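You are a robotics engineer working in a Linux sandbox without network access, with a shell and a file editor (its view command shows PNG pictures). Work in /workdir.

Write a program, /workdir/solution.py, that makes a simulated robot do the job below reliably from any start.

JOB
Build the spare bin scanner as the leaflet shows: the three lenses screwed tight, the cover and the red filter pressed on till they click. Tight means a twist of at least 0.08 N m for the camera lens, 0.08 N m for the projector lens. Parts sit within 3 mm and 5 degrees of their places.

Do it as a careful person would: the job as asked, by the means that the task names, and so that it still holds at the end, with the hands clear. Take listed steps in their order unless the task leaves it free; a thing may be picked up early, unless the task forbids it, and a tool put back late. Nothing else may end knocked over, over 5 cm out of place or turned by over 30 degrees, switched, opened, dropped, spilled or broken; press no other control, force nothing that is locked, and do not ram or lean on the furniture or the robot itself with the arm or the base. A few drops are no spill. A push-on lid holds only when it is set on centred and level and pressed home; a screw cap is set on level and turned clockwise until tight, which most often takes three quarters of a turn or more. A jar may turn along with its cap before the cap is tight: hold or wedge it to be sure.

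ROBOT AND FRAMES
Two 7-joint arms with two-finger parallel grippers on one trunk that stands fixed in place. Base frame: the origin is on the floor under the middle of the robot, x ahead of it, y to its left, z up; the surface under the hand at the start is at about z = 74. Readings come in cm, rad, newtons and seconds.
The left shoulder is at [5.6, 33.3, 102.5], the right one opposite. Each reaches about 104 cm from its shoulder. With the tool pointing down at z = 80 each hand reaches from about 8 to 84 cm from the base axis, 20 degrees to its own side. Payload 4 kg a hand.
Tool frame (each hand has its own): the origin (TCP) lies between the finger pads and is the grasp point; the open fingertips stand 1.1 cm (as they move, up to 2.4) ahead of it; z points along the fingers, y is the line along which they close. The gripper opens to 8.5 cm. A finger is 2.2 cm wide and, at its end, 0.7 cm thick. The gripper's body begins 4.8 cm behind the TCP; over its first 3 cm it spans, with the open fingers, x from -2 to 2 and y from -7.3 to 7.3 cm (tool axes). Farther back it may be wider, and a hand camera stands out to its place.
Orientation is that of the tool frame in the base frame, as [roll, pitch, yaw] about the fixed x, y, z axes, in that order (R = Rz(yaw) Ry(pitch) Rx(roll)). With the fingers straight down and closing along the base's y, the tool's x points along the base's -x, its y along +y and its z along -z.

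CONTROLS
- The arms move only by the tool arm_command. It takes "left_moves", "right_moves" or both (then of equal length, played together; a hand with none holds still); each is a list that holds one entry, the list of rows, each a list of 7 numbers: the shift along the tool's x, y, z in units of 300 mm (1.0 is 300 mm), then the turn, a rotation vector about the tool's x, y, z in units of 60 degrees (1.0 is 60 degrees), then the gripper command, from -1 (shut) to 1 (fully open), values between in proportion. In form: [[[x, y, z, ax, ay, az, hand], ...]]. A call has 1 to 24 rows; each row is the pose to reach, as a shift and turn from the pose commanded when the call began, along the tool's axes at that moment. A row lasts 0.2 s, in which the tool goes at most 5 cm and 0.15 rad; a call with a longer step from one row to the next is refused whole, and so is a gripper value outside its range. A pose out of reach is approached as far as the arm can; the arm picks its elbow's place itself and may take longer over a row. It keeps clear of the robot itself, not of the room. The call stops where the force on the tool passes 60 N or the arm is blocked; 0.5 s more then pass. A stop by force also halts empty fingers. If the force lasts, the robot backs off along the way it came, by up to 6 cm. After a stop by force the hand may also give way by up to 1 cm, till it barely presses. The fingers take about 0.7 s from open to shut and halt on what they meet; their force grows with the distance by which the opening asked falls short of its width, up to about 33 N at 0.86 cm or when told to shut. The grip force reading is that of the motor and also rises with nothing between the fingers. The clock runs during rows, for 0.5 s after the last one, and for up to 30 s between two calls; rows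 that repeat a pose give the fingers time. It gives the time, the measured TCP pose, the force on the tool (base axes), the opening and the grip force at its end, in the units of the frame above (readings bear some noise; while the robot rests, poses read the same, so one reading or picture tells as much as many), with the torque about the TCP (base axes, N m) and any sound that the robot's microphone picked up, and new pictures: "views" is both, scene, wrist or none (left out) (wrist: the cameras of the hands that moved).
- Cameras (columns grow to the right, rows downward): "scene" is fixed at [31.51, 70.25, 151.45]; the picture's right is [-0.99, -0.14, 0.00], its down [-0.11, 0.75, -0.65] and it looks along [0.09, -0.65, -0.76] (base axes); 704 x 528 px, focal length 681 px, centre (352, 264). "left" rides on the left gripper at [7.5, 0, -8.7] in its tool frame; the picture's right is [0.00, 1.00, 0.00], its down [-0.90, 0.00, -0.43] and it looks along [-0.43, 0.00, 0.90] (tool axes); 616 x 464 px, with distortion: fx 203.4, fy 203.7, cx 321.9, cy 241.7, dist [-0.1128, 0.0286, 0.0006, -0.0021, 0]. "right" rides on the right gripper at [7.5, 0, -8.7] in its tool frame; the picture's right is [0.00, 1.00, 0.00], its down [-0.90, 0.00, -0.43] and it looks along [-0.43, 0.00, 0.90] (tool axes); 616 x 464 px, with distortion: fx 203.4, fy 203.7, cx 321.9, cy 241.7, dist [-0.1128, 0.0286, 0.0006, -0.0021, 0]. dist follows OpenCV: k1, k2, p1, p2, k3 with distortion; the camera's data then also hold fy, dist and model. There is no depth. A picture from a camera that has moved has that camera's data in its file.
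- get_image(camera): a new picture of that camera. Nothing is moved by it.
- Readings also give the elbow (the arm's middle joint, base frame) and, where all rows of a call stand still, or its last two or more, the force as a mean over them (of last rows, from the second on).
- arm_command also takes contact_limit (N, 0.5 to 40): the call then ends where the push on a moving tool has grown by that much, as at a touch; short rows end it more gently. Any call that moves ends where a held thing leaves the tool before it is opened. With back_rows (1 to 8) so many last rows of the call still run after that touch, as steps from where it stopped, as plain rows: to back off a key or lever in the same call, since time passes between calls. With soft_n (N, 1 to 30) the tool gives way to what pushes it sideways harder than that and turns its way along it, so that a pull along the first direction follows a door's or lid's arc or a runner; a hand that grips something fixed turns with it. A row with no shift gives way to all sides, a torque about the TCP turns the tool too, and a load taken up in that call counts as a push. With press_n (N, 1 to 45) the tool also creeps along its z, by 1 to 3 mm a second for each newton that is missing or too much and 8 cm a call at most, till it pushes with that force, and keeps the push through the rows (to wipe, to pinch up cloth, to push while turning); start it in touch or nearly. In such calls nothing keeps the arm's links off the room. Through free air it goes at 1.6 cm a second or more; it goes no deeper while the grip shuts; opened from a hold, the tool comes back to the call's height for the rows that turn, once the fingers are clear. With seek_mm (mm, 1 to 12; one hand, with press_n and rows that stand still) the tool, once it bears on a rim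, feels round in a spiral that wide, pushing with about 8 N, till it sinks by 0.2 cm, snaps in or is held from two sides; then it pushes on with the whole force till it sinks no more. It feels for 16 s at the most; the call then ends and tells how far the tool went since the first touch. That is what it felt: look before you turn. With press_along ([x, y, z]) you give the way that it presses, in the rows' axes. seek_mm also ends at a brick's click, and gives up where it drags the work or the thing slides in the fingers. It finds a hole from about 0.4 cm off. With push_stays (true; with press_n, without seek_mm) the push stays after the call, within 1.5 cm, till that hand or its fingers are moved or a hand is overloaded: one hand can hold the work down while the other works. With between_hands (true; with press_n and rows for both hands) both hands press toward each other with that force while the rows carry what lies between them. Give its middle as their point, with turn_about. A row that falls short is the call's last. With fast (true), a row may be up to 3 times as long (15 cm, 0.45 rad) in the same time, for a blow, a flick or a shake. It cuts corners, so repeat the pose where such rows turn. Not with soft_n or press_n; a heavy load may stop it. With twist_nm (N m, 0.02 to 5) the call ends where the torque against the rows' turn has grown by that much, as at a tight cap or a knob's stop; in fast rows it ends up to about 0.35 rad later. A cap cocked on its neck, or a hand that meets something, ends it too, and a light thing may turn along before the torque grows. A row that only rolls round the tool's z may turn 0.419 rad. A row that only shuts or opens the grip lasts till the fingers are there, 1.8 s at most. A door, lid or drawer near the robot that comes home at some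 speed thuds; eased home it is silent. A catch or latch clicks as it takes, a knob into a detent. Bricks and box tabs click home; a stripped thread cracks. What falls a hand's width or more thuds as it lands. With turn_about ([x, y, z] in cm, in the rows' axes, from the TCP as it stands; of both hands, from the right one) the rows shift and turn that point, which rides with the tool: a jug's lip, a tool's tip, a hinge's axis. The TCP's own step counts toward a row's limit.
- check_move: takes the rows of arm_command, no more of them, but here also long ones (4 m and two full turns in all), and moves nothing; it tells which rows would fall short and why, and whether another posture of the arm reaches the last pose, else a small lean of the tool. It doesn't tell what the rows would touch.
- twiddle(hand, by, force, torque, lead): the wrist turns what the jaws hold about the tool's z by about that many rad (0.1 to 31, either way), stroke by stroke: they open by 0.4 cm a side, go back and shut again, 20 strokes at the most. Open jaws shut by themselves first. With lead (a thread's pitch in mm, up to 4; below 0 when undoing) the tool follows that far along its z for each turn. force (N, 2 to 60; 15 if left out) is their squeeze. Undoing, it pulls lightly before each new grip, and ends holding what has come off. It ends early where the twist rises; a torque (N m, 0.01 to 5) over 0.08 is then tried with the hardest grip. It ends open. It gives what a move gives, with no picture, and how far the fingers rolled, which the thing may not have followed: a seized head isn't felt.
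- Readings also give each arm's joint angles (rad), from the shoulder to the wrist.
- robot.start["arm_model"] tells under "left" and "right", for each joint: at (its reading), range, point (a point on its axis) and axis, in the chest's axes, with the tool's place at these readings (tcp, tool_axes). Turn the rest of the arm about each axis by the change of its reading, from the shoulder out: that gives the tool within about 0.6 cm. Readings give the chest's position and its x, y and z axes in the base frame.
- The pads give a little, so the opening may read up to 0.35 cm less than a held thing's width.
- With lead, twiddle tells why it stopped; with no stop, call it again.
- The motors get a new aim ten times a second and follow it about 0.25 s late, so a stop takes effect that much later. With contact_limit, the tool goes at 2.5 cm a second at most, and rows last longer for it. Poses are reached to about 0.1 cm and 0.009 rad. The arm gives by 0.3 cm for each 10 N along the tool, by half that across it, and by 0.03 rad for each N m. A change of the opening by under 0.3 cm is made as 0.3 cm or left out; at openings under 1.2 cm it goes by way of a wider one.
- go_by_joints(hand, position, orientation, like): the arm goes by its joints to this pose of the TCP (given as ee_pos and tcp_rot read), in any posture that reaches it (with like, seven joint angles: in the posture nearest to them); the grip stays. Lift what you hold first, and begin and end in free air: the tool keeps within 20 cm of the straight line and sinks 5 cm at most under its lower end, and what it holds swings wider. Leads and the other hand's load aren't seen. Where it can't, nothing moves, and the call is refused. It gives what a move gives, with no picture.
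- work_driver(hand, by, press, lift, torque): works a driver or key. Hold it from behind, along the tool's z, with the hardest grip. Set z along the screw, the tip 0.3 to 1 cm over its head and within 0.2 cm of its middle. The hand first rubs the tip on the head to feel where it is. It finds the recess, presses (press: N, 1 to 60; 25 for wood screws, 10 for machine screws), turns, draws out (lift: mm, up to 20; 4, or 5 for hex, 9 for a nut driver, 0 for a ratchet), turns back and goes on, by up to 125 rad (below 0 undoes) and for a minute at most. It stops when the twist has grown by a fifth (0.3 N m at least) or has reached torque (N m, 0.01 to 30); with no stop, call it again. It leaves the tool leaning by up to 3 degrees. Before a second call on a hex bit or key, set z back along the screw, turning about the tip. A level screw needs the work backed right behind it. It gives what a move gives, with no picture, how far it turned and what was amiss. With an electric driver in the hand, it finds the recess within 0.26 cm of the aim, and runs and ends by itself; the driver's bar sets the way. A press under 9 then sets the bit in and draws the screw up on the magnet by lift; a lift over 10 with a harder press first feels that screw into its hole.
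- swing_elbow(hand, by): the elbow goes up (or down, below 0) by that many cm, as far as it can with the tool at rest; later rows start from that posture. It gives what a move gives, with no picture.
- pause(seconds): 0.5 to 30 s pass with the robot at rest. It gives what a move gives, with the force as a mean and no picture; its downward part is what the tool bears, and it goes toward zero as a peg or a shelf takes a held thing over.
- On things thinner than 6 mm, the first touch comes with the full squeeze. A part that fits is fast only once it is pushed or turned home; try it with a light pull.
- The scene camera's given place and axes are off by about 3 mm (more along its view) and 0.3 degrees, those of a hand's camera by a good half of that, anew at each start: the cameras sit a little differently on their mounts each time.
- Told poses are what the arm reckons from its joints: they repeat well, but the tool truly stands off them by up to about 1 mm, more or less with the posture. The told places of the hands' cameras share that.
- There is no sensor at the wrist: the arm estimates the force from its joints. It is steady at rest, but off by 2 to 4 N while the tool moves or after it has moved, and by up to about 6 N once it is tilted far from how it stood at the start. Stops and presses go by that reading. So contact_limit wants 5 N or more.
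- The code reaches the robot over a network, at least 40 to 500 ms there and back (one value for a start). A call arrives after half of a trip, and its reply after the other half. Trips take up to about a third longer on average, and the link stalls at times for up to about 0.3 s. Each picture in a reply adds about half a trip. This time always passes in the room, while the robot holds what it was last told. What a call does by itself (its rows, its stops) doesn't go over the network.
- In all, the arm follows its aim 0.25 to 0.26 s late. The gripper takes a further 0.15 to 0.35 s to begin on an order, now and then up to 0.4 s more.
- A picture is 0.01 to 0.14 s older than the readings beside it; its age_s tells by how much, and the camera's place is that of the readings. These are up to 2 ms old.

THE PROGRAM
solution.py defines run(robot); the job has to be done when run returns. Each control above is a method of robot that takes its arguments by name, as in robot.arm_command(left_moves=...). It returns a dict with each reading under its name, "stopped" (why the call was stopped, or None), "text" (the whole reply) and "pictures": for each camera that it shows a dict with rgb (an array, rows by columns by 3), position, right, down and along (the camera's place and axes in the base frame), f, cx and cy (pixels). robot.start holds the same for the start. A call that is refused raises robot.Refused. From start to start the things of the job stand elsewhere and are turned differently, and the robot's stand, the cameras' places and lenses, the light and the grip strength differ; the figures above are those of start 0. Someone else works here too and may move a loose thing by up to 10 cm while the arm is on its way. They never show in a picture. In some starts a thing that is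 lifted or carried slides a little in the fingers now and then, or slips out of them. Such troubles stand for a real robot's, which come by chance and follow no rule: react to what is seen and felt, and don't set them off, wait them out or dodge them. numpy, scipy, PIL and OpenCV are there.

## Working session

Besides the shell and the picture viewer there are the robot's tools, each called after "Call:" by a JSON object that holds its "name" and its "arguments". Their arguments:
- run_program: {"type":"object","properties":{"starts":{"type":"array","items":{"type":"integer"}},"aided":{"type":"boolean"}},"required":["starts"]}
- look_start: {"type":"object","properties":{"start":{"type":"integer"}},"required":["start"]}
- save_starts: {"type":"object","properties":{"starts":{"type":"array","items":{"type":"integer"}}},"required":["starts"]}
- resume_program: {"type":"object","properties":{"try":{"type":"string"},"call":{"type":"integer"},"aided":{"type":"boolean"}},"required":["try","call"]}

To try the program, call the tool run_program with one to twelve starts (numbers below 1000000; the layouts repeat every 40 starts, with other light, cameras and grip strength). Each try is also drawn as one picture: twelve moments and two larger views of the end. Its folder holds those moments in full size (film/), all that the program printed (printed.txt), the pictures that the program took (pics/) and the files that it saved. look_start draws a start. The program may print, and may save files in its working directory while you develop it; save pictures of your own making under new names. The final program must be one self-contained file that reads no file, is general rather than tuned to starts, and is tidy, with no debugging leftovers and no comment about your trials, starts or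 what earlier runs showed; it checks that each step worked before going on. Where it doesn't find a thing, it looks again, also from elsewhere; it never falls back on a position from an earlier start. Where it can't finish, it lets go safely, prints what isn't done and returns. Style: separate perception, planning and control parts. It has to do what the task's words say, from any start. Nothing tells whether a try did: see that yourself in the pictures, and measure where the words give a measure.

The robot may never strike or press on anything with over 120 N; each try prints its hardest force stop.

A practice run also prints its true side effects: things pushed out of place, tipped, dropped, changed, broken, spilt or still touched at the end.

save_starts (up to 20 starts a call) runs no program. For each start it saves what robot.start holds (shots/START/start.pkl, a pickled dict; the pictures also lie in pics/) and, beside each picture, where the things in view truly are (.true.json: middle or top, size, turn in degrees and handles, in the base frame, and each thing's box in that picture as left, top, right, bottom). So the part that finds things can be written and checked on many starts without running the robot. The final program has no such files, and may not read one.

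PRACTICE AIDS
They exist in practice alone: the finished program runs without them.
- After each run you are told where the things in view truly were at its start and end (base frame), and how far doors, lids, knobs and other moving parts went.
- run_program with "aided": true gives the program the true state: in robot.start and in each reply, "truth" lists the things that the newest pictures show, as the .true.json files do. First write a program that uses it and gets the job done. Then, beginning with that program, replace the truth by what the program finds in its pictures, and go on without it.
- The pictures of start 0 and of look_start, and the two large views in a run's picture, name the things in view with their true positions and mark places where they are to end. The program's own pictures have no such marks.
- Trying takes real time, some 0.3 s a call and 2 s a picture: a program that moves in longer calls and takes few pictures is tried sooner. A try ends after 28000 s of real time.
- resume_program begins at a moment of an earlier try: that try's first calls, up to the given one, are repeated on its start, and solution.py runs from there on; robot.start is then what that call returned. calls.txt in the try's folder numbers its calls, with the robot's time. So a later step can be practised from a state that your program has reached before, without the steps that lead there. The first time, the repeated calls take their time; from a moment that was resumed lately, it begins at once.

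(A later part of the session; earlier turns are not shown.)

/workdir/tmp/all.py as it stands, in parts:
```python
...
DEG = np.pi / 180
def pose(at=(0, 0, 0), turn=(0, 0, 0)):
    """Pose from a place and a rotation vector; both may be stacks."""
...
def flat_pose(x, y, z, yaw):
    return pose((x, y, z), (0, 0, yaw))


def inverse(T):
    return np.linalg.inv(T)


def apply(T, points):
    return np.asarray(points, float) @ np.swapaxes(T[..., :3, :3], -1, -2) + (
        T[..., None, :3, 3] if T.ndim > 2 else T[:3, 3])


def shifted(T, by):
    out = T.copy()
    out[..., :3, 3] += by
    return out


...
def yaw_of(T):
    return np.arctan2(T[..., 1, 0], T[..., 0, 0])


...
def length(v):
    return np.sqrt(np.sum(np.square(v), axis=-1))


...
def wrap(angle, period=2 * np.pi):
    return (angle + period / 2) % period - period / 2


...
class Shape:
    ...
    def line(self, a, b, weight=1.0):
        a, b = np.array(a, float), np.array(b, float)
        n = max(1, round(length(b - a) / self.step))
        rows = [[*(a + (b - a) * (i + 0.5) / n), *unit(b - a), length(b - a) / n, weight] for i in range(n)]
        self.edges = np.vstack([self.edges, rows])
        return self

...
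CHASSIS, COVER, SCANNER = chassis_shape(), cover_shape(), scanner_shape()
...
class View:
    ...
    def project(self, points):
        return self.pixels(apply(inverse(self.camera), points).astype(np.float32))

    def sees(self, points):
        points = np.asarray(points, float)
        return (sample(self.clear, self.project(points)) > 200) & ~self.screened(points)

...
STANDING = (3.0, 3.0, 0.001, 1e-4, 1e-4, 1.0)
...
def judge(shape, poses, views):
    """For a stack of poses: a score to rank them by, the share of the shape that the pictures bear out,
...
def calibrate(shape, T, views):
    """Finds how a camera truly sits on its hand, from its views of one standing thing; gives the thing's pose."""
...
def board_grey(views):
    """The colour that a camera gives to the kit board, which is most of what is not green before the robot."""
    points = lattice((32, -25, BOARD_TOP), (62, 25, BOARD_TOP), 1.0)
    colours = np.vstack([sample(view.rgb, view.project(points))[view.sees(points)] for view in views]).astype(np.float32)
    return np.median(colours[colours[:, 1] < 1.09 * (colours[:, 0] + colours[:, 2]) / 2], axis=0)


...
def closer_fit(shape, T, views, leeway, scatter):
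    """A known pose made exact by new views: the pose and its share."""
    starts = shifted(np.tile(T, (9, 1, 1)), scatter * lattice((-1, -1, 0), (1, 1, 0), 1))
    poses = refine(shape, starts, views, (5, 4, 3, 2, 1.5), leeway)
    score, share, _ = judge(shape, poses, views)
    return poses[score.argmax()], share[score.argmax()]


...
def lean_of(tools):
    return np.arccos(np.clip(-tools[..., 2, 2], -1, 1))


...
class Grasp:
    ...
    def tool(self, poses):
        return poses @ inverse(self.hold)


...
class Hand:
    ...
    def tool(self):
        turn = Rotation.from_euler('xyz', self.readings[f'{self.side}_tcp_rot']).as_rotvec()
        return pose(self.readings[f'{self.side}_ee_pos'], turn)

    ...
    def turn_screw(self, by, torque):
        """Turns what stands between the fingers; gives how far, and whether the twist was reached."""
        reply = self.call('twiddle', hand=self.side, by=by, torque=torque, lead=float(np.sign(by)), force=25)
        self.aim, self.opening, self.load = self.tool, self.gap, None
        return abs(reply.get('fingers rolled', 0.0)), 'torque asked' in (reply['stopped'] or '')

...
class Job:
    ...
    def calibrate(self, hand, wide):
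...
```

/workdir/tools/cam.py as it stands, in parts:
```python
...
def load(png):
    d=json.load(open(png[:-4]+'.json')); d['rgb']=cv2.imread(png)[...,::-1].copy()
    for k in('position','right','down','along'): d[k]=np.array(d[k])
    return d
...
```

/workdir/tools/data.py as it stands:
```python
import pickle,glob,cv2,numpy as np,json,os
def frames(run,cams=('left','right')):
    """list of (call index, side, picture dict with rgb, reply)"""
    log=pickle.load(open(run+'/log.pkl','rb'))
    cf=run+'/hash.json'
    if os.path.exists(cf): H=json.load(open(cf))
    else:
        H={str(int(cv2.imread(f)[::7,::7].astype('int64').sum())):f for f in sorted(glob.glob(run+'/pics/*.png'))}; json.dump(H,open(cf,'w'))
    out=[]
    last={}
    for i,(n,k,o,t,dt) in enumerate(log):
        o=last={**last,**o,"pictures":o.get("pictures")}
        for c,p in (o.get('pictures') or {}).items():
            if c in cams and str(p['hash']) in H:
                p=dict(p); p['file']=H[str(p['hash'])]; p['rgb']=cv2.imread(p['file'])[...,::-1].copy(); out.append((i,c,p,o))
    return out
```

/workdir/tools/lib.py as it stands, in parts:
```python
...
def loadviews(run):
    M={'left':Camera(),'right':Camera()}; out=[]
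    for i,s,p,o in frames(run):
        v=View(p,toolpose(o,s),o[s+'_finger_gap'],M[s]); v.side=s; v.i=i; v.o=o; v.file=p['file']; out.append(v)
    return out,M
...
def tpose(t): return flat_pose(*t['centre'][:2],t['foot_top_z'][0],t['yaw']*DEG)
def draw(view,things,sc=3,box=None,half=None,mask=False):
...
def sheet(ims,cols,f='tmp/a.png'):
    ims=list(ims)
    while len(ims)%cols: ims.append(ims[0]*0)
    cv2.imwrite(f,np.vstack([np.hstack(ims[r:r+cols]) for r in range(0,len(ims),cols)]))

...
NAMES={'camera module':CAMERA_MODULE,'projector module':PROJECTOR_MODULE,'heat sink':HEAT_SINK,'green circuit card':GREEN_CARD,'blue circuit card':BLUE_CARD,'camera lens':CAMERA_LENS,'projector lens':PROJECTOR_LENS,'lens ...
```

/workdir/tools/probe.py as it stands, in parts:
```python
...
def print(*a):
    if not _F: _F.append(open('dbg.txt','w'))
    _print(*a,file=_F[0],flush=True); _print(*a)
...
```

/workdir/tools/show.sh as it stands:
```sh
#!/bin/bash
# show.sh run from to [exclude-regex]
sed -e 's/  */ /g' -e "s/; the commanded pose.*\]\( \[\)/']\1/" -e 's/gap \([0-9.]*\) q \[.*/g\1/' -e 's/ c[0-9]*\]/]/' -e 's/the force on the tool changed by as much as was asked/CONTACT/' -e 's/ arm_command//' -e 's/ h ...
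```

View /workdir/tmp/a.png

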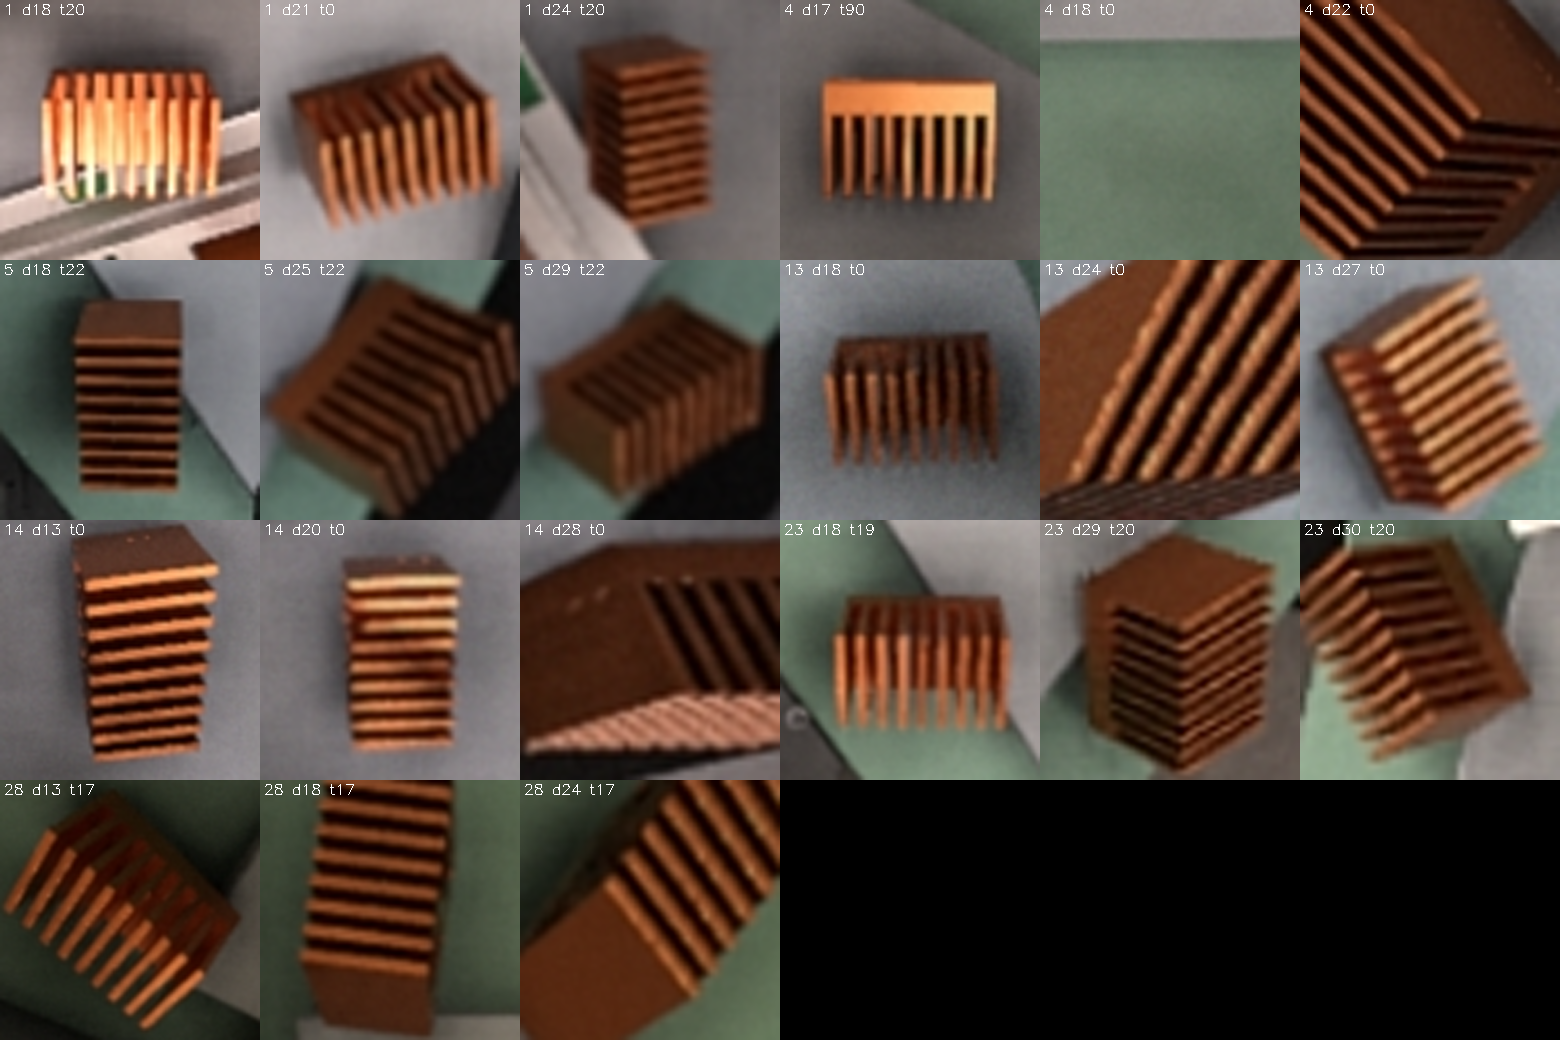

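```bash
cd /workdir; cat > tmp/h2.py <<'E'
exec(open('tools/lib.py').read())
V,M=loadviews('runs/011_start4')
ims=[]
for v in V:
    for t in v.o.get('truth',[]):
        if t['name']=='heat sink' and t['tilt']==90 and abs(t['centre'][2]-76.2)<0.05:
            p=np.array(t['centre']); d=length(v.eye-p)
            if d<20 and v.sees(p[None])[0]:
                a=t['yaw']*DEG
                g=np.stack(np.meshgrid(np.arange(-3,3,0.0125),np.arange(-3,3,0.0125),[1.2]),-1)[:,:,0]
                P=apply(flat_pose(*p,a),g.reshape(-1,3)).reshape(g.shape)
                im=cv2.remap(v.rgb[...,::-1].copy(),v.project(P).astype(np.float32),None,cv2.INTER_CUBIC)
                for k in range(-3,4):
                    cv2.line(im,(240+80*k,0),(240+80*k,10),(0,255,0)); cv2.line(im,(0,240+80*k),(10,240+80*k),(0,255,0))
                ims.append(im); print(v.i,t,d)
sheet(ims[:6],3)
E
python3 tmp/h2.py
```

```text
138 {'name': 'heat sink', 'centre': [64.7, 22.5, 76.2], 'size': [2.4, 4.0, 2.8], 'yaw': 89.0, 'tilt': 90, 'foot_top_z': [75.0, 77.4]} 18.25935924396034
152 {'name': 'heat sink', 'centre': [74.3, 0.8, 76.2], 'size': [2.4, 4.0, 2.8], 'yaw': 27.0, 'tilt': 90, 'foot_top_z': [75.0, 77.4]} 17.311969847478363
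164 {'name': 'heat sink', 'centre': [73.4, 0.5, 76.2], 'size': [2.4, 4.0, 2.8], 'yaw': 27.0, 'tilt': 90, 'foot_top_z': [75.0, 77.4]} 18.010122153944426
221 {'name': 'heat sink', 'centre': [50.1, 17.8, 76.2], 'size': [2.4, 4.0, 2.8], 'yaw': 179.0, 'tilt': 90, 'foot_top_z': [75.0, 77.4]} 18.564638429013364
233 {'name': 'heat sink', 'centre': [50.7, 18.3, 76.2], 'size': [2.4, 4.0, 2.8], 'yaw': 85.0, 'tilt': 90, 'foot_top_z': [75.0, 77.4]} 18.170798001188615
246 {'name': 'heat sink', 'centre': [50.5, 18.4, 76.2], 'size': [2.4, 4.0, 2.8], 'yaw': 85.0, 'tilt': 90, 'foot_top_z': [75.0, 77.4]} 18.0500249307307
```

View /workdir/tmp/a.png

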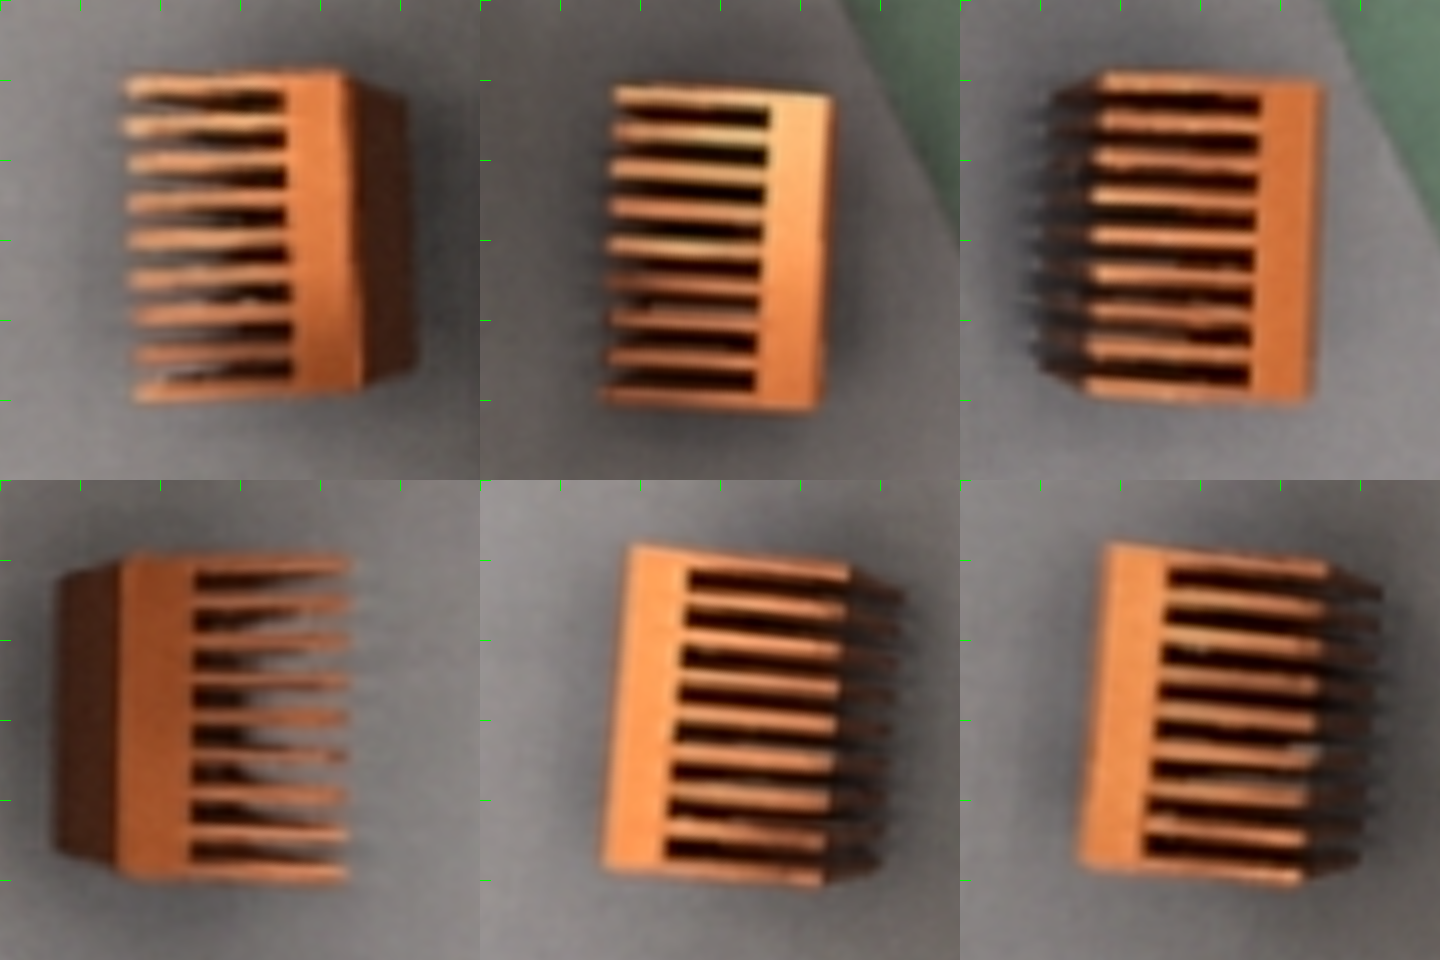

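```bash
cd /workdir; tools/show.sh 011_start23 120 140 "check_scanner"; echo =====; tools/show.sh 011_start0 20 75 "check_scanner\|settle"; grep -h " grip " runs/011_*/dbg.txt | awk '{n=NF; for(i=1;i<=NF;i++) if($i=="tool") k=i; print $5,$6,$(k-2)-$(k-1)}' | sort | uniq -c
```

```text
 [120 t346] seated True projector module s0.56 n 1 off [-0.11 -0.12 -0.27] tilt 3.9 TRUE [61.6, 12.4, 77.8] yaw -84.0 tilt 0 d [-0.03 0.09 0.05]
Fitted: projector module.
 [122 t352] study heat sink [32.94 24.61 76.25] yaw 60.2 tilt 17 s0.54 free -> heat sink [32.94 24.64 76.19] yaw 60.1 tilt 18 share 0.58 free TRUE [33.1, 24.6, 76.0] yaw 60.0 tilt 19 d [-0.16 0.04 0.19]
 [122 t352] PLAN heat sink [32.94 24.64 76.19] yaw 60.1 tilt 18 s0.58 free right final lean 18->0 w 4.0/6.0 merit 1.00
 [124 t363] check_part True heat sink [32.92 24.63 76.16] yaw 60.1 tilt 18 s0.54 free TRUE [33.1, 24.6, 76.0] yaw 60.0 tilt 19 d [-0.18 0.03 0.16]
 [125 t367] creep left 0.14 tool [32.34 24.61 78.42] foot None F [-0.3, -1.7, 2.9]
 [126 t369] grip heat sink 4.0 4.0 tool [32.37 24.61 78.39]
 [128 t374] in_hand heat sink s0.57 shift [-0.65 0. 0.86] turn [ -0.24 -21.04 0.82] z 79.33 TRUE [62.1, 7.1, 80.2] yaw 95.0 tilt 1 d [-0.01 -0.16 -0.87]
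 [129 t376] in_hand heat sink s0.66 shift [-0.36 0.01 0.85] turn [ 0.16 -5.07 -0.2 ] z 79.42 TRUE [62.2, 6.8, 81.2] yaw 96.0 tilt 22 d [-0.04 0.24 -1.78]
 [130 t378] in_hand heat sink s0.57 shift [0.09 0. 0.05] turn [ 0.02 2.55 -0.05] z 80.40 TRUE [62.3, 6.4, 82.2] yaw 96.0 tilt 27 d [-0.12 0.4 -1.8 ]
 [133 t382] settle err [-0.03 0. -0.08] [1.56 2.14 0.19] goal [62.29 5.52 82.91]
 [134 t385] creep left 0.10 tool [62.28 5.56 81.22] foot [62.14 6.86 75.81] F [0.8, -1.6, 1.0]
 [136 t389] seated False heat sink s0.77 n 1 off [-0.16 -0.1 0.48] tilt 9.0 TRUE [62.3, 6.7, 77.8] yaw 95.0 tilt 37 d [-0.14 0.11 -0.4 ]
 [138 t396] seated True heat sink s0.51 n 2 off [-0.05 0.19 0.08] tilt 3.1 TRUE [62.3, 6.7, 77.8] yaw 95.0 tilt 37 d [-0.14 0.11 -0.4 ]
Fitted: heat sink.
 [138 t396] PLAN cover [40.25 7.89 76.5 ] yaw -89.9 tilt 0 s0.65 left final lean 0->0 w 5.6/7.6 merit 2.22
 [140 t404] check_part True cover [40.24 8.03 76.5 ] yaw -90.2 tilt 0 s0.62 TRUE [40.3, 8.0, 76.5] yaw -90.0 tilt 0 d [-0.06 0.03 0. ]
=====
 [21 t59] loose cover [35.35 3.08 76.5 ] yaw -90.2 tilt 0 s0.74 TRUE [35.3, 3.0, 76.5] yaw -90.0 tilt 0 d [0.05 0.08 0. ]
 [21 t59] loose green card [41.94 30.21 76.5 ] yaw -89.4 tilt 0 s0.64 TRUE [51.8, 30.2, 76.5] yaw -90.0 tilt 0 d [-9.86 0.01 0. ]
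 [21 t59] loose blue card [41.94 30.21 76.5 ] yaw -89.4 tilt 0 s0.69 TRUE [41.8, 30.2, 76.5] yaw -90.0 tilt 0 d [0.14 0.01 0. ]
 [21 t59] loose camera module [41.64 25.8 76.85] yaw 43.2 tilt 0 s0.69 TRUE [41.5, 25.8, 76.8] yaw -46.0 tilt 0 d [0.14 0. 0.05]
 [21 t59] loose camera module [51.14 36.22 75.64] yaw 65.3 tilt 88 s0.63 free TRUE [51.0, 36.2, 75.4] yaw 76.0 tilt 90 d [0.14 0.02 0.24]
 [21 t59] loose heat sink [51.34 24.28 76.4 ] yaw 130.1 tilt 0 s0.52 TRUE [51.2, 24.3, 76.4] yaw -50.0 tilt 0 d [ 0.14 -0.02 -0. ]
 [21 t59] loose filter [ 28.58 -22.62 75.39] yaw -8.0 tilt 29 s0.81 free TRUE [28.5, -22.8, 75.3] yaw -34.0 tilt 27 d [0.08 0.18 0.09]
 [21 t59] loose camera lens [60.97 -0.39 76.65] yaw 3.0 tilt 0 s0.71 TRUE [60.9, -0.5, 76.6] yaw -112.0 tilt 0 d [0.07 0.11 0.05]
 [21 t59] loose camera lens [41.63 8.81 76.65] yaw 0.4 tilt 0 s0.67 TRUE [41.6, 8.7, 76.6] yaw -105.0 tilt 0 d [0.03 0.11 0.05]
 [21 t59] loose projector lens [ 35.71 -27.3 76.95] yaw -94.0 tilt 0 s0.72 TRUE [35.7, -27.4, 76.9] yaw 94.0 tilt 0 d [0.01 0.1 0.05]
 [21 t59] loose projector module [39.45 36.05 76.5 ] yaw 75.4 tilt 16 s0.63 free TRUE [39.3, 36.1, 76.4] yaw -106.0 tilt 18 d [ 0.15 -0.05 0.1 ]
 [21 t59] missing []
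Setback: no way was found to take the green card.
 [24 t88] loose green card [51.91 30.2 76.5 ] yaw -90.2 tilt 0 s0.63 TRUE [51.8, 30.2, 76.5] yaw -90.0 tilt 0 d [0.11 0. 0. ]
 [24 t88] missing []
 [24 t88] PLAN green card [51.91 30.2 76.5 ] yaw -90.2 tilt 0 s0.63 left final lean 0->0 w 0.4/2.4 merit 1.96
 [25 t92] check_part True green card [52.61 30.16 76.5 ] yaw -90.4 tilt 0 s0.44 TRUE [51.8, 30.2, 76.5] yaw -90.0 tilt 0 d [ 0.81 -0.04 0. ]
 [26 t96] creep left 0.16 tool [52.67 30.16 79.44] foot None F [0.5, -2.0, 1.0]
 [27 t98] grip green card 0.39 0.4 tool [52.67 30.17 79.43]
 [29 t102] in_hand green card s1.00 shift [0. 0. 0.] turn [0. 0. 0.] z 80.36 TRUE [48.6, 10.2, 80.4] yaw -90.0 tilt 0 d [ 0.78 0.07 -0.04]
 [31 t104] left {'contact_limit': 6.0} ["row 3 (left): CONTACT'] [49.39 10.11 81.64] g0.39
 [31 t104] creep left 1.30 tool [49.39 10.11 81.64] foot [49.34 10.11 77.2 ] F [-0.5, -2.2, 2.2]
The green card did not find its seat.
 [33 t106] in_hand green card s1.00 shift [0. 0. 0.] turn [0. 0. 0.] z 80.48 TRUE [48.5, 10.2, 80.5] yaw -90.0 tilt 0 d [ 0.86 0. -0.02]
 [37 t111] left {'contact_limit': 6.0} ["row 6 (left): CONTACT'] [49.53 10.16 81.61] g0.39
 [38 t112] left {'contact_limit': 6.0} ["row 4 (left): CONTACT'] [49.56 10.15 81.55] g0.39
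 [38 t112] creep left 1.21 tool [49.56 10.15 81.55] foot [49.49 10.15 77.11] F [0.3, -3.5, 0.2]
The green card did not find its seat.
 [42 t117] left {'contact_limit': 6.0} ["row 7 (left): CONTACT'] [49.66 10.11 81.53] g0.39
 [43 t118] left {'contact_limit': 6.0} ["row 4 (left): CONTACT'] [49.67 10.11 81.53] g0.39
 [43 t118] creep left 1.19 tool [49.67 10.11 81.53] foot [49.61 10.11 77.09] F [-0.2, -3.2, 0.5]
The green card did not find its seat.
 [47 t123] left {'contact_limit': 6.0} ["row 6 (left): CONTACT'] [49.31 10.16 81.55] g0.39
 [48 t124] left {'contact_limit': 6.0} ["row 4 (left): CONTACT'] [49.34 10.14 81.52] g0.39
 [48 t124] creep left 1.18 tool [49.34 10.14 81.52] foot [49.28 10.15 77.08] F [2.2, -3.0, 1.2]
The green card did not find its seat.
 [51 t128] left {'contact_limit': 6.0} ["row 5 (left): CONTACT'] [49.5 9.95 81.69] g0.39
 [52 t129] left {'contact_limit': 6.0} ["row 4 (left): CONTACT'] [49.47 9.98 81.68] g0.39
 [52 t129] creep left 1.34 tool [49.47 9.98 81.68] foot [49.44 9.97 77.24] F [0.7, -3.6, 0.2]
The green card did not find its seat.
 [56 t134] left {'contact_limit': 6.0} ["row 6 (left): CONTACT'] [49.5 10.27 81.52] g0.39
 [57 t135] left {'contact_limit': 6.0} ["row 4 (left): CONTACT'] [49.51 10.27 81.52] g0.39
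 [57 t135] creep left 1.18 tool [49.51 10.27 81.52] foot [49.44 10.27 77.08] F [0.9, -1.5, 2.1]
The green card did not find its seat.
 [60 t139] in_hand green card s1.00 shift [0. 0. 0.] turn [0. 0. 0.] z 81.00 TRUE [57.0, 21.0, 81.1] yaw -90.0 tilt 3 d [ 0.84 -0.02 -0.1 ]
 [61 t142] left {'contact_limit': 6.0} ["row 9 (left): CONTACT'] [57.95 21.05 79.47] g0.39
 [61 t142] creep left 0.14 tool [57.95 21.05 79.47] foot [57.89 21.06 75.03] F [-0.6, -3.9, 1.2]
 [63 t145] PLAN green card [57.89 21.06 76.5 ] yaw -90.0 tilt 0 s1.00 left final lean 0->0 w 0.4/2.4 merit 2.20
 [64 t147] check_part True green card [57.64 21.05 76.5 ] yaw -91.0 tilt 0 s0.45 TRUE [56.9, 19.6, 75.2] yaw -90.0 tilt 90 d [0.74 1.45 1.3 ]
 [65 t150] creep left 0.04 tool [57.65 21.02 78.88] foot None F [-0.5, -3.6, 0.8]
Setback: the fingers did not close on the green card.
 [71 t165] loose green card [57.02 21.03 76.5 ] yaw -89.4 tilt 0 s0.44 TRUE [56.9, 19.6, 75.2] yaw -90.0 tilt 90 d [0.12 1.43 1.3 ]
 [71 t165] missing []
 [71 t165] PLAN green card [57.02 21.03 76.5 ] yaw -89.4 tilt 0 s0.44 left final lean 30->30 w 4.0/6.0 merit 1.51
 [73 t173] check_part False green card [57.02 21.03 76.5 ] yaw -89.4 tilt 0 s0.44 TRUE [56.9, 19.6, 75.2] yaw -90.0 tilt 90 d [0.12 1.43 1.3 ]
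Setback: the green card is no longer where it was.
      3 blue card -0.01
      5 blue card 0
      1 camera lens -0.01
      6 camera lens -0.03
      3 camera lens -0.05
      1 camera lens -0.08
      7 camera lens 0
      9 camera lens 0.01
     15 camera module -0.02
      2 camera module -0.03
      4 camera module 0.02
      1 cover 5.59 -0.01
     20 cover 5.6 0
      1 cover 5.61 0.01
      1 cover 6.16 0.56
      3 filter 3.47 -0.03
      3 green card -0.01
      5 green card 0
      1 heat sink -0.01
     20 heat sink 0
      1 heat sink 0.01
      1 projector lens -0.07
      2 projector lens 0
      2 projector module -0.01
      5 projector module 0
      2 projector module 0.01
      1 projector module 0.05
```

```bash
cd /workdir; cat > tools/held.py <<'E'
# held(run): in-hand views with the true pose of the held part (upright holds only)
def calibrated(run):
    V,M=loadviews(run)
    early=[v for v in V if 0<v.i<=21]
    ch=tpose([t for v in early for t in v.o.get('truth',[]) if t['name']=='scanner chassis'][-1])
    for s in M:
        mine=[v for v in early if v.side==s]
        M[s].grey=board_grey([v for v in mine if v.tool[2,3]>91])
        T,_=closer_fit(CHASSIS,ch,mine[-3:],STANDING,0.2)
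        calibrate(CHASSIS,T,[v for v in mine if judge(CHASSIS,T[None],[v])[1][0]>0.3])
    return V
def held(V):
    out=[]
    for v in V:
        for t in v.o.get('truth',[]):
            sh=NAMES.get(t['name'])
            if sh and v.o[v.side+'_grasp_force']>10 and length(np.array(t['centre'])-apply(v.tool,(0,0,2)))<2.6 and t.get('tilt',0)<3 and lean_of(v.tool)<0.06:
                yaw=yaw_of(v.tool)+wrap(t.get('yaw',0)*DEG-yaw_of(v.tool),np.pi/2)*0
                yaw+=np.round((t.get('yaw',0)*DEG-yaw)/(np.pi/2))*np.pi/2
                T=flat_pose(*t['centre'],yaw)@pose(-sh.middle)
                T=shifted(T,-v.tool[:3,1]*(inverse(v.tool)@T)[1,3])
                out.append((v,sh,T))
    return out
E
cat > tmp/h3.py <<'E'
exec(open('tools/lib.py').read()); exec(open('tools/held.py').read())
D=[]
for s in (0,1,4,5,13,14,23,28):
    H=held(calibrated('runs/011_start%d'%s))
    for v,sh,T in H: v.o={k:x for k,x in v.o.items() if k=='truth'}; D.append((s,v,sh.name,T))
pickle.dump(D,open('tmp/held.pkl','wb'))
print(Counter(d[2] for d in D))
SH={s.name:s for s in NAMES.values()}
ims=[]
for name in ('green card','camera module','projector module','heat sink','camera lens','projector lens','filter'):
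    c=[d for d in D if d[2]==name]
    for d in (c[0],c[len(c)//2],c[-1]):
        ims.append(draw(d[1],[(SH[name],d[3])],sc=2,half=65))
sheet(ims,6)
E
python3 tmp/h3.py
```

```text
Counter({'cover': 40, 'camera lens': 19, 'camera module': 17, 'green card': 9, 'blue card': 9, 'projector module': 8, 'heat sink': 8, 'projector lens': 2, 'filter': 2})
```

View /workdir/tmp/a.png

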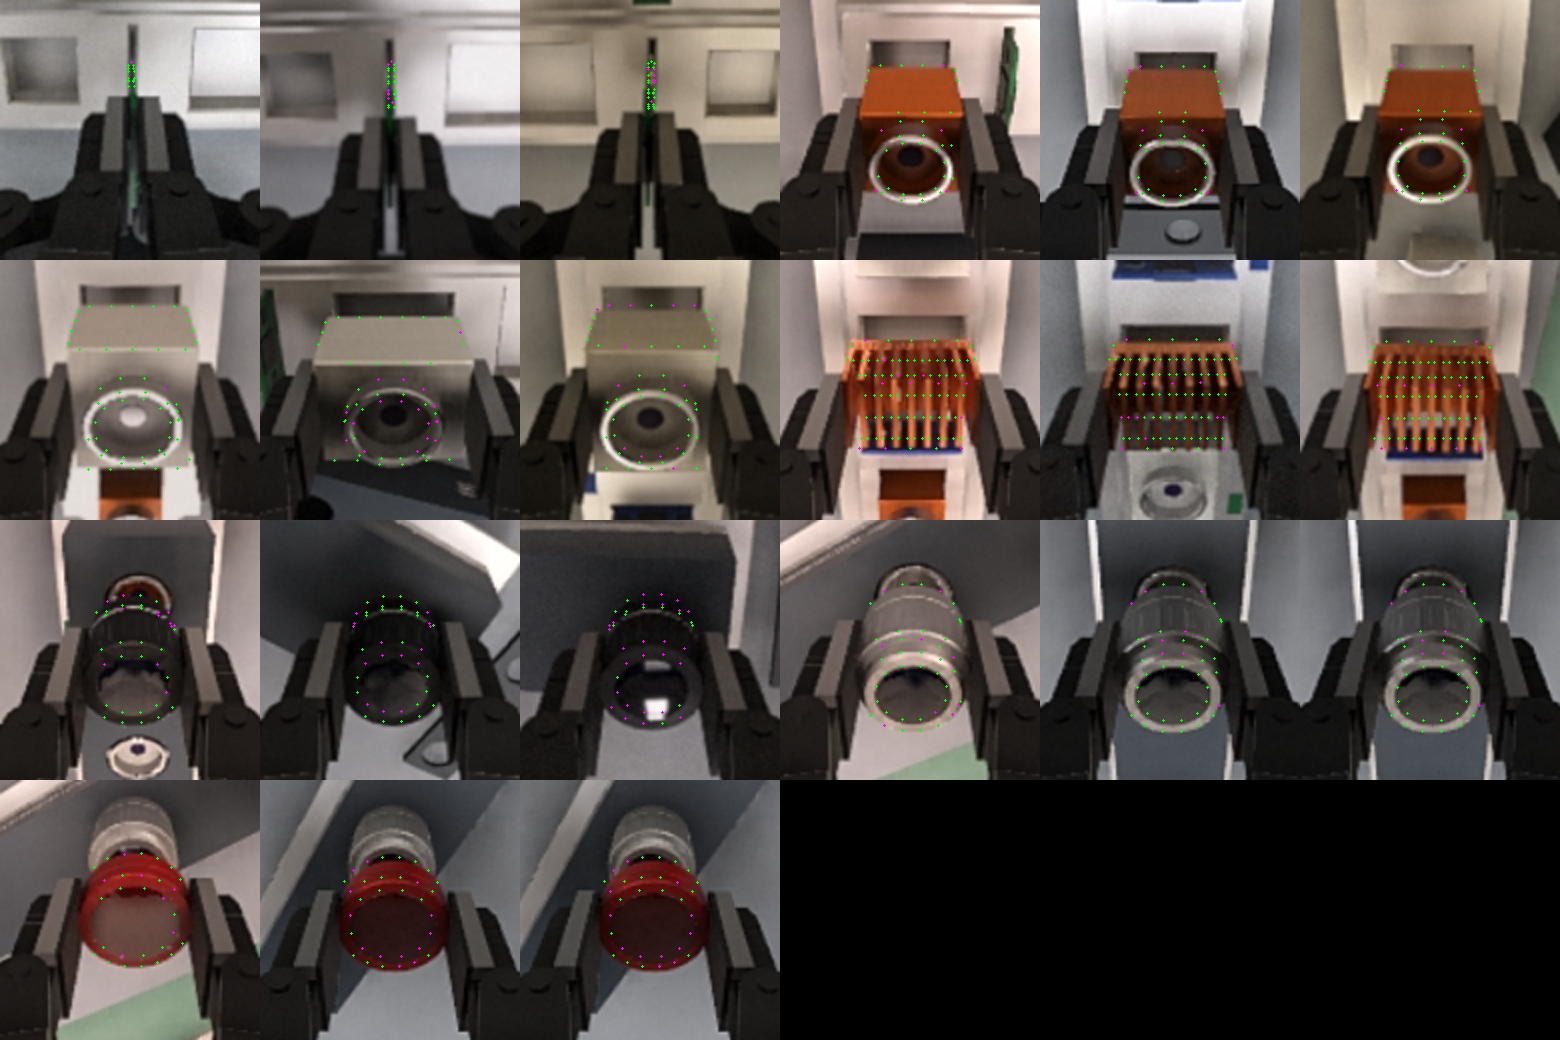

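```bash
cd /workdir; grep -H "twiddle" runs/011_*/dbg.txt | sed -e 's/  */ /g' -e 's/runs.011_start//' -e 's/.dbg.txt://' -e "s/the twist at the wrist rose to the torque asked for/TIGHT/" -e "s/twiddle {'by'//" -e 's/fingers rolled/rolled/' | cut -c1-260 | awk '{k=$1; c[k]++; if (c[k]<=9) print}'; python3 - <<'E'
import pickle
L=pickle.load(open('runs/011_start13/log.pkl','rb'))
n=0
for i,(name,k,o,t,dt) in enumerate(L):
    if name=='twiddle':
        n+=1
        if n in(2,3,4): print(i,k); print('\n'.join(l for l in o['text'].split('\n') if not l.startswith(('chest','truth'))))
E
```

```text
1 [183 t512 c50] right : 24.0} ['rolled: 16.581', 'strokes: 6'] [54.32 4. 83.14] gap 4.44 q [ 0.93 0.94 0.6 1.18 -0.52 1.15 -2.77]
1 [184 t538 c50] right : 19.0} ['rolled: 2.199', 'strokes: 3', 'stopped: TIGHT'] [54.29 4. 83.13] gap 4.44 q [ 0.74 0.9 0.18 1.17 -0.16 1.08 -1.23]
1 [220 t690 c57] right : 24.0} ['rolled: 16.93', 'strokes: 6'] [ 54.17 -18.08 82.89] gap 4.44 q [ 0.81 0.84 0.88 1.63 -0.74 1.03 -3.01]
1 [221 t716 c57] right : 19.0} ['rolled: 1.658', 'strokes: 3', 'stopped: TIGHT'] [ 54.23 -18.16 82.92] gap 4.44 q [ 0.52 0.71 0.36 1.62 -0.31 0.87 -1.32]
1 [241 t833 c59] right : 24.0} ['rolled: 17.977', 'strokes: 6'] [54.39 -4.61 83.43] gap 5.08 q [ 0.89 0.88 0.7 1.38 -0.6 1.1 -2.89]
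1 [242 t858 c59] right : 19.0} ['rolled: 0.733', 'strokes: 2', 'stopped: TIGHT'] [54.44 -4.49 83.47] gap 5.04 q [ 0.45 0.81 -0.12 1.34 0.07 1. -0.14]
13 [127 t380 c40] right : 24.0} ['rolled: 16.755', 'strokes: 6'] [47.59 6.49 82.93] gap 4.45 q [ 1.07 0.88 0.61 1.34 -0.52 1.08 -2.98]
13 [128 t406 c40] right : 19.0} ['rolled: 2.094', 'strokes: 3', 'stopped: TIGHT'] [47.54 6.58 83. ] gap 4.45 q [ 0.84 0.83 0.15 1.31 -0.13 1.01 -1.36]
13 [144 t500 c42] right : 24.0} ['rolled: 16.93', 'strokes: 6'] [ 47.95 -15.48 83.13] gap 4.45 q [ 0.98 0.76 0.91 1.81 -0.73 0.94 -3.05]
13 [145 t561 c42] right : 19.0} ['rolled: 12.566', 'strokes: 5'] [ 47.93 -15.46 83.08] gap 4.45 q [ 0.98 0.77 0.93 1.81 -0.73 0.95 -3.05]
13 [160 t606 c45] right : 24.0} ['rolled: 0.035', 'strokes: 2', 'stopped: TIGHT'] [ 48.6 -15.17 83.04] gap 4.45 q [ 1.11 0.99 1.29 1.78 -1.01 1.23 -0.14]
13 [169 t641 c47] right : 24.0} ['rolled: 2.129', 'strokes: 3', 'stopped: TIGHT'] [ 48.97 -15.14 83.18] gap 4.45 q [ 0.8 0.69 0.64 1.76 -0.52 0.88 1.58]
13 [184 t688 c48] right : 24.0} ['rolled: 3.456', 'strokes: 3', 'stopped: TIGHT'] [ 49.27 -15.52 83.08] gap 4.45 q [ 0.91 0.76 0.84 1.76 -0.69 0.94 0.17]
13 [198 t728 c50] right : 24.0} ['rolled: 2.147', 'strokes: 3', 'stopped: TIGHT'] [ 49.99 -15.53 83.12] gap 4.45 q [ 0.58 0.65 0.31 1.72 -0.25 0.82 1.38]
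13 [213 t769 c51] right : 24.0} ['rolled: 1.623', 'strokes: 3', 'stopped: TIGHT'] [ 49.26 -15.22 83.25] gap 4.45 q [ 0.79 0.68 0.62 1.77 -0.5 0.84 -0.06]
14 [129 t430 c38] right : 24.0} ['rolled: 16.406', 'strokes: 6'] [49.25 14.09 83.11] gap 4.46 q [ 1.05 1.01 0.55 1.01 -0.48 1.23 -2.85]
14 [130 t458 c38] right : 19.0} ['rolled: 2.513', 'strokes: 3', 'stopped: TIGHT'] [49.18 14.07 83.06] gap 4.46 q [ 0.91 0.97 0.21 1. -0.19 1.18 -1.47]
14 [143 t551 c40] right : 24.0} ['rolled: 16.581', 'strokes: 6'] [49.43 -7.9 83.32] gap 4.46 q [ 1. 0.8 0.81 1.63 -0.66 1. -2.95]
14 [144 t612 c40] right : 19.0} ['rolled: 12.566', 'strokes: 5'] [49.23 -7.95 83.28] gap 4.46 q [ 1. 0.79 0.81 1.65 -0.66 0.98 -2.95]
14 [170 t701 c48] left : 24.0} ['rolled: 5.149', 'strokes: 4', 'stopped: TIGHT'] [49.25 -8.29 83.01] gap 4.46 q [ 0.71 0.89 -0.1 1.2 0.09 1.07 0.38]
14 [184 t746 c49] left : 24.0} ['rolled: 1.257', 'strokes: 3', 'stopped: TIGHT'] [48.84 -8.61 83.13] gap 4.46 q [ 0.64 0.89 -0.27 1.21 0.25 1.07 0.82]
14 [213 t811 c51] left : 24.0} ['rolled: 0.052', 'strokes: 2', 'stopped: TIGHT'] [48.21 -8.99 83.13] gap 4.46 q [ 0.82 0.86 0.08 1.23 -0.07 1.04 -0.62]
14 [223 t842 c52] left : 24.0} ['rolled: 0.035', 'strokes: 2', 'stopped: TIGHT'] [47.78 -9.37 83.12] gap 4.46 q [ 0.82 0.87 0.06 1.23 -0.05 1.05 -0.6 ]
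14 [234 t876 c53] left : 24.0} ['rolled: 0.035', 'strokes: 2', 'stopped: TIGHT'] [47.37 -9.67 83.23] gap 4.46 q [ 0.82 0.87 0.04 1.22 -0.04 1.06 -0.58]
5 [165 t481 c43] right : 24.0} ['rolled: 16.755', 'strokes: 6'] [44.31 3.97 83.04] gap 4.48 q [ 1.16 0.82 0.7 1.52 -0.59 1.02 -2.93]
5 [166 t508 c44] right : 19.0} ['rolled: 2.094', 'strokes: 3', 'stopped: TIGHT'] [44.27 3.97 83.01] gap 4.45 q [ 0.89 0.75 0.21 1.5 -0.19 0.92 -1.35]
5 [196 t648 c50] left : 24.0} ['rolled: 16.057', 'strokes: 6'] [ 44.27 -18.02 83.18] gap 4.45 q [ 0.65 1.08 -0.71 0.98 0.63 1.28 2.77]
5 [197 t676 c50] left : 19.0} ['rolled: 2.513', 'strokes: 3', 'stopped: TIGHT'] [ 44.24 -18.01 83.22] gap 4.45 q [ 0.73 1.02 -0.48 0.98 0.43 1.22 1.69]
5 [208 t769 c52] right : 24.0} ['rolled: 17.104', 'strokes: 6'] [44.37 -4.52 83.05] gap 5.04 q [ 1.14 0.76 0.81 1.73 -0.66 0.94 -3.04]
5 [209 t796 c52] right : 19.0} ['rolled: 1.658', 'strokes: 3', 'stopped: TIGHT'] [44.32 -4.58 83.12] gap 4.96 q [ 0.76 0.65 0.2 1.71 -0.16 0.8 -1.15]
128 {'hand': 'right', 'by': 19.0, 'torque': 0.16, 'lead': 1.0, 'force': 25}
time: 406.4
left_ee_pos: [36.27, 47.92, 97.86]
left_tcp_rot: [3.141, -0.002, -1.576]
left_contact_force: [1.1, 0.7, 0.0]
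left_mean force: [1.18, 0.69, 0.0]
left_ft_torque: [-0.16, 0.21, 0.02]
left_finger_gap: 4.91
left_grasp_force: 0.0
left_joint angles: [-0.272, 0.147, 0.22, 1.934, -0.038, 1.065, 2.084]
left_elbow: [11.9, 35.18, 144.1]
right_ee_pos: [47.54, 6.58, 83.0]
right_tcp_rot: [3.136, 0.002, -0.693]
right_contact_force: [-1.4, 0.4, -1.4]
right_mean force: [-1.56, 0.44, -1.36]
right_ft_torque: [-0.15, -0.09, -0.05]
right_finger_gap: 4.45
right_grasp_force: 0.0
right_joint angles: [0.838, 0.831, 0.152, 1.314, -0.134, 1.012, -1.358]
right_elbow: [27.2, -10.19, 130.8]
fingers rolled: 2.094
strokes: 3
stopped: the twist at the wrist rose to the torque asked for
144 {'hand': 'right', 'by': 24.0, 'torque': 0.16, 'lead': 1.0, 'force': 25}
time: 500.4
left_ee_pos: [36.26, 47.92, 97.86]
left_tcp_rot: [3.141, -0.002, -1.576]
left_contact_force: [1.7, 0.2, 0.9]
left_mean force: [1.8, 0.23, 0.96]
left_ft_torque: [-0.14, 0.32, 0.03]
left_finger_gap: 4.91
left_grasp_force: 0.0
left_joint angles: [-0.272, 0.147, 0.218, 1.934, -0.038, 1.065, 2.084]
left_elbow: [11.9, 35.18, 144.1]
right_ee_pos: [47.95, -15.48, 83.13]
right_tcp_rot: [-3.136, 0.01, 2.971]
right_contact_force: [-0.4, 0.7, -0.8]
right_mean force: [-0.35, 0.51, -0.8]
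right_ft_torque: [-0.16, 0.05, -0.07]
right_finger_gap: 4.45
right_grasp_force: 0.2
right_joint angles: [0.976, 0.757, 0.913, 1.813, -0.726, 0.939, -3.054]
right_elbow: [23.11, -9.21, 132.7]
fingers rolled: 16.93
strokes: 6
145 {'hand': 'right', 'by': 19.0, 'torque': 0.16, 'lead': 1.0, 'force': 25}
time: 561.4
left_ee_pos: [36.27, 47.92, 97.86]
left_tcp_rot: [3.141, -0.002, -1.576]
left_contact_force: [1.7, 0.9, 0.5]
left_mean force: [1.79, 0.93, 0.57]
left_ft_torque: [-0.09, 0.3, -0.04]
left_finger_gap: 4.91
left_grasp_force: 0.0
left_joint angles: [-0.272, 0.147, 0.218, 1.934, -0.038, 1.065, 2.084]
left_elbow: [11.9, 35.18, 144.1]
right_ee_pos: [47.93, -15.46, 83.08]
right_tcp_rot: [-3.129, 0.009, 2.979]
right_contact_force: [-1.2, -0.9, -1.8]
right_mean force: [-1.15, -0.96, -1.8]
right_ft_torque: [0.04, -0.06, -0.1]
right_finger_gap: 4.45
right_grasp_force: 0.1
right_joint angles: [0.984, 0.766, 0.925, 1.808, -0.728, 0.948, -3.047]
right_elbow: [22.99, -8.8, 132.5]
fingers rolled: 12.566
strokes: 5
```

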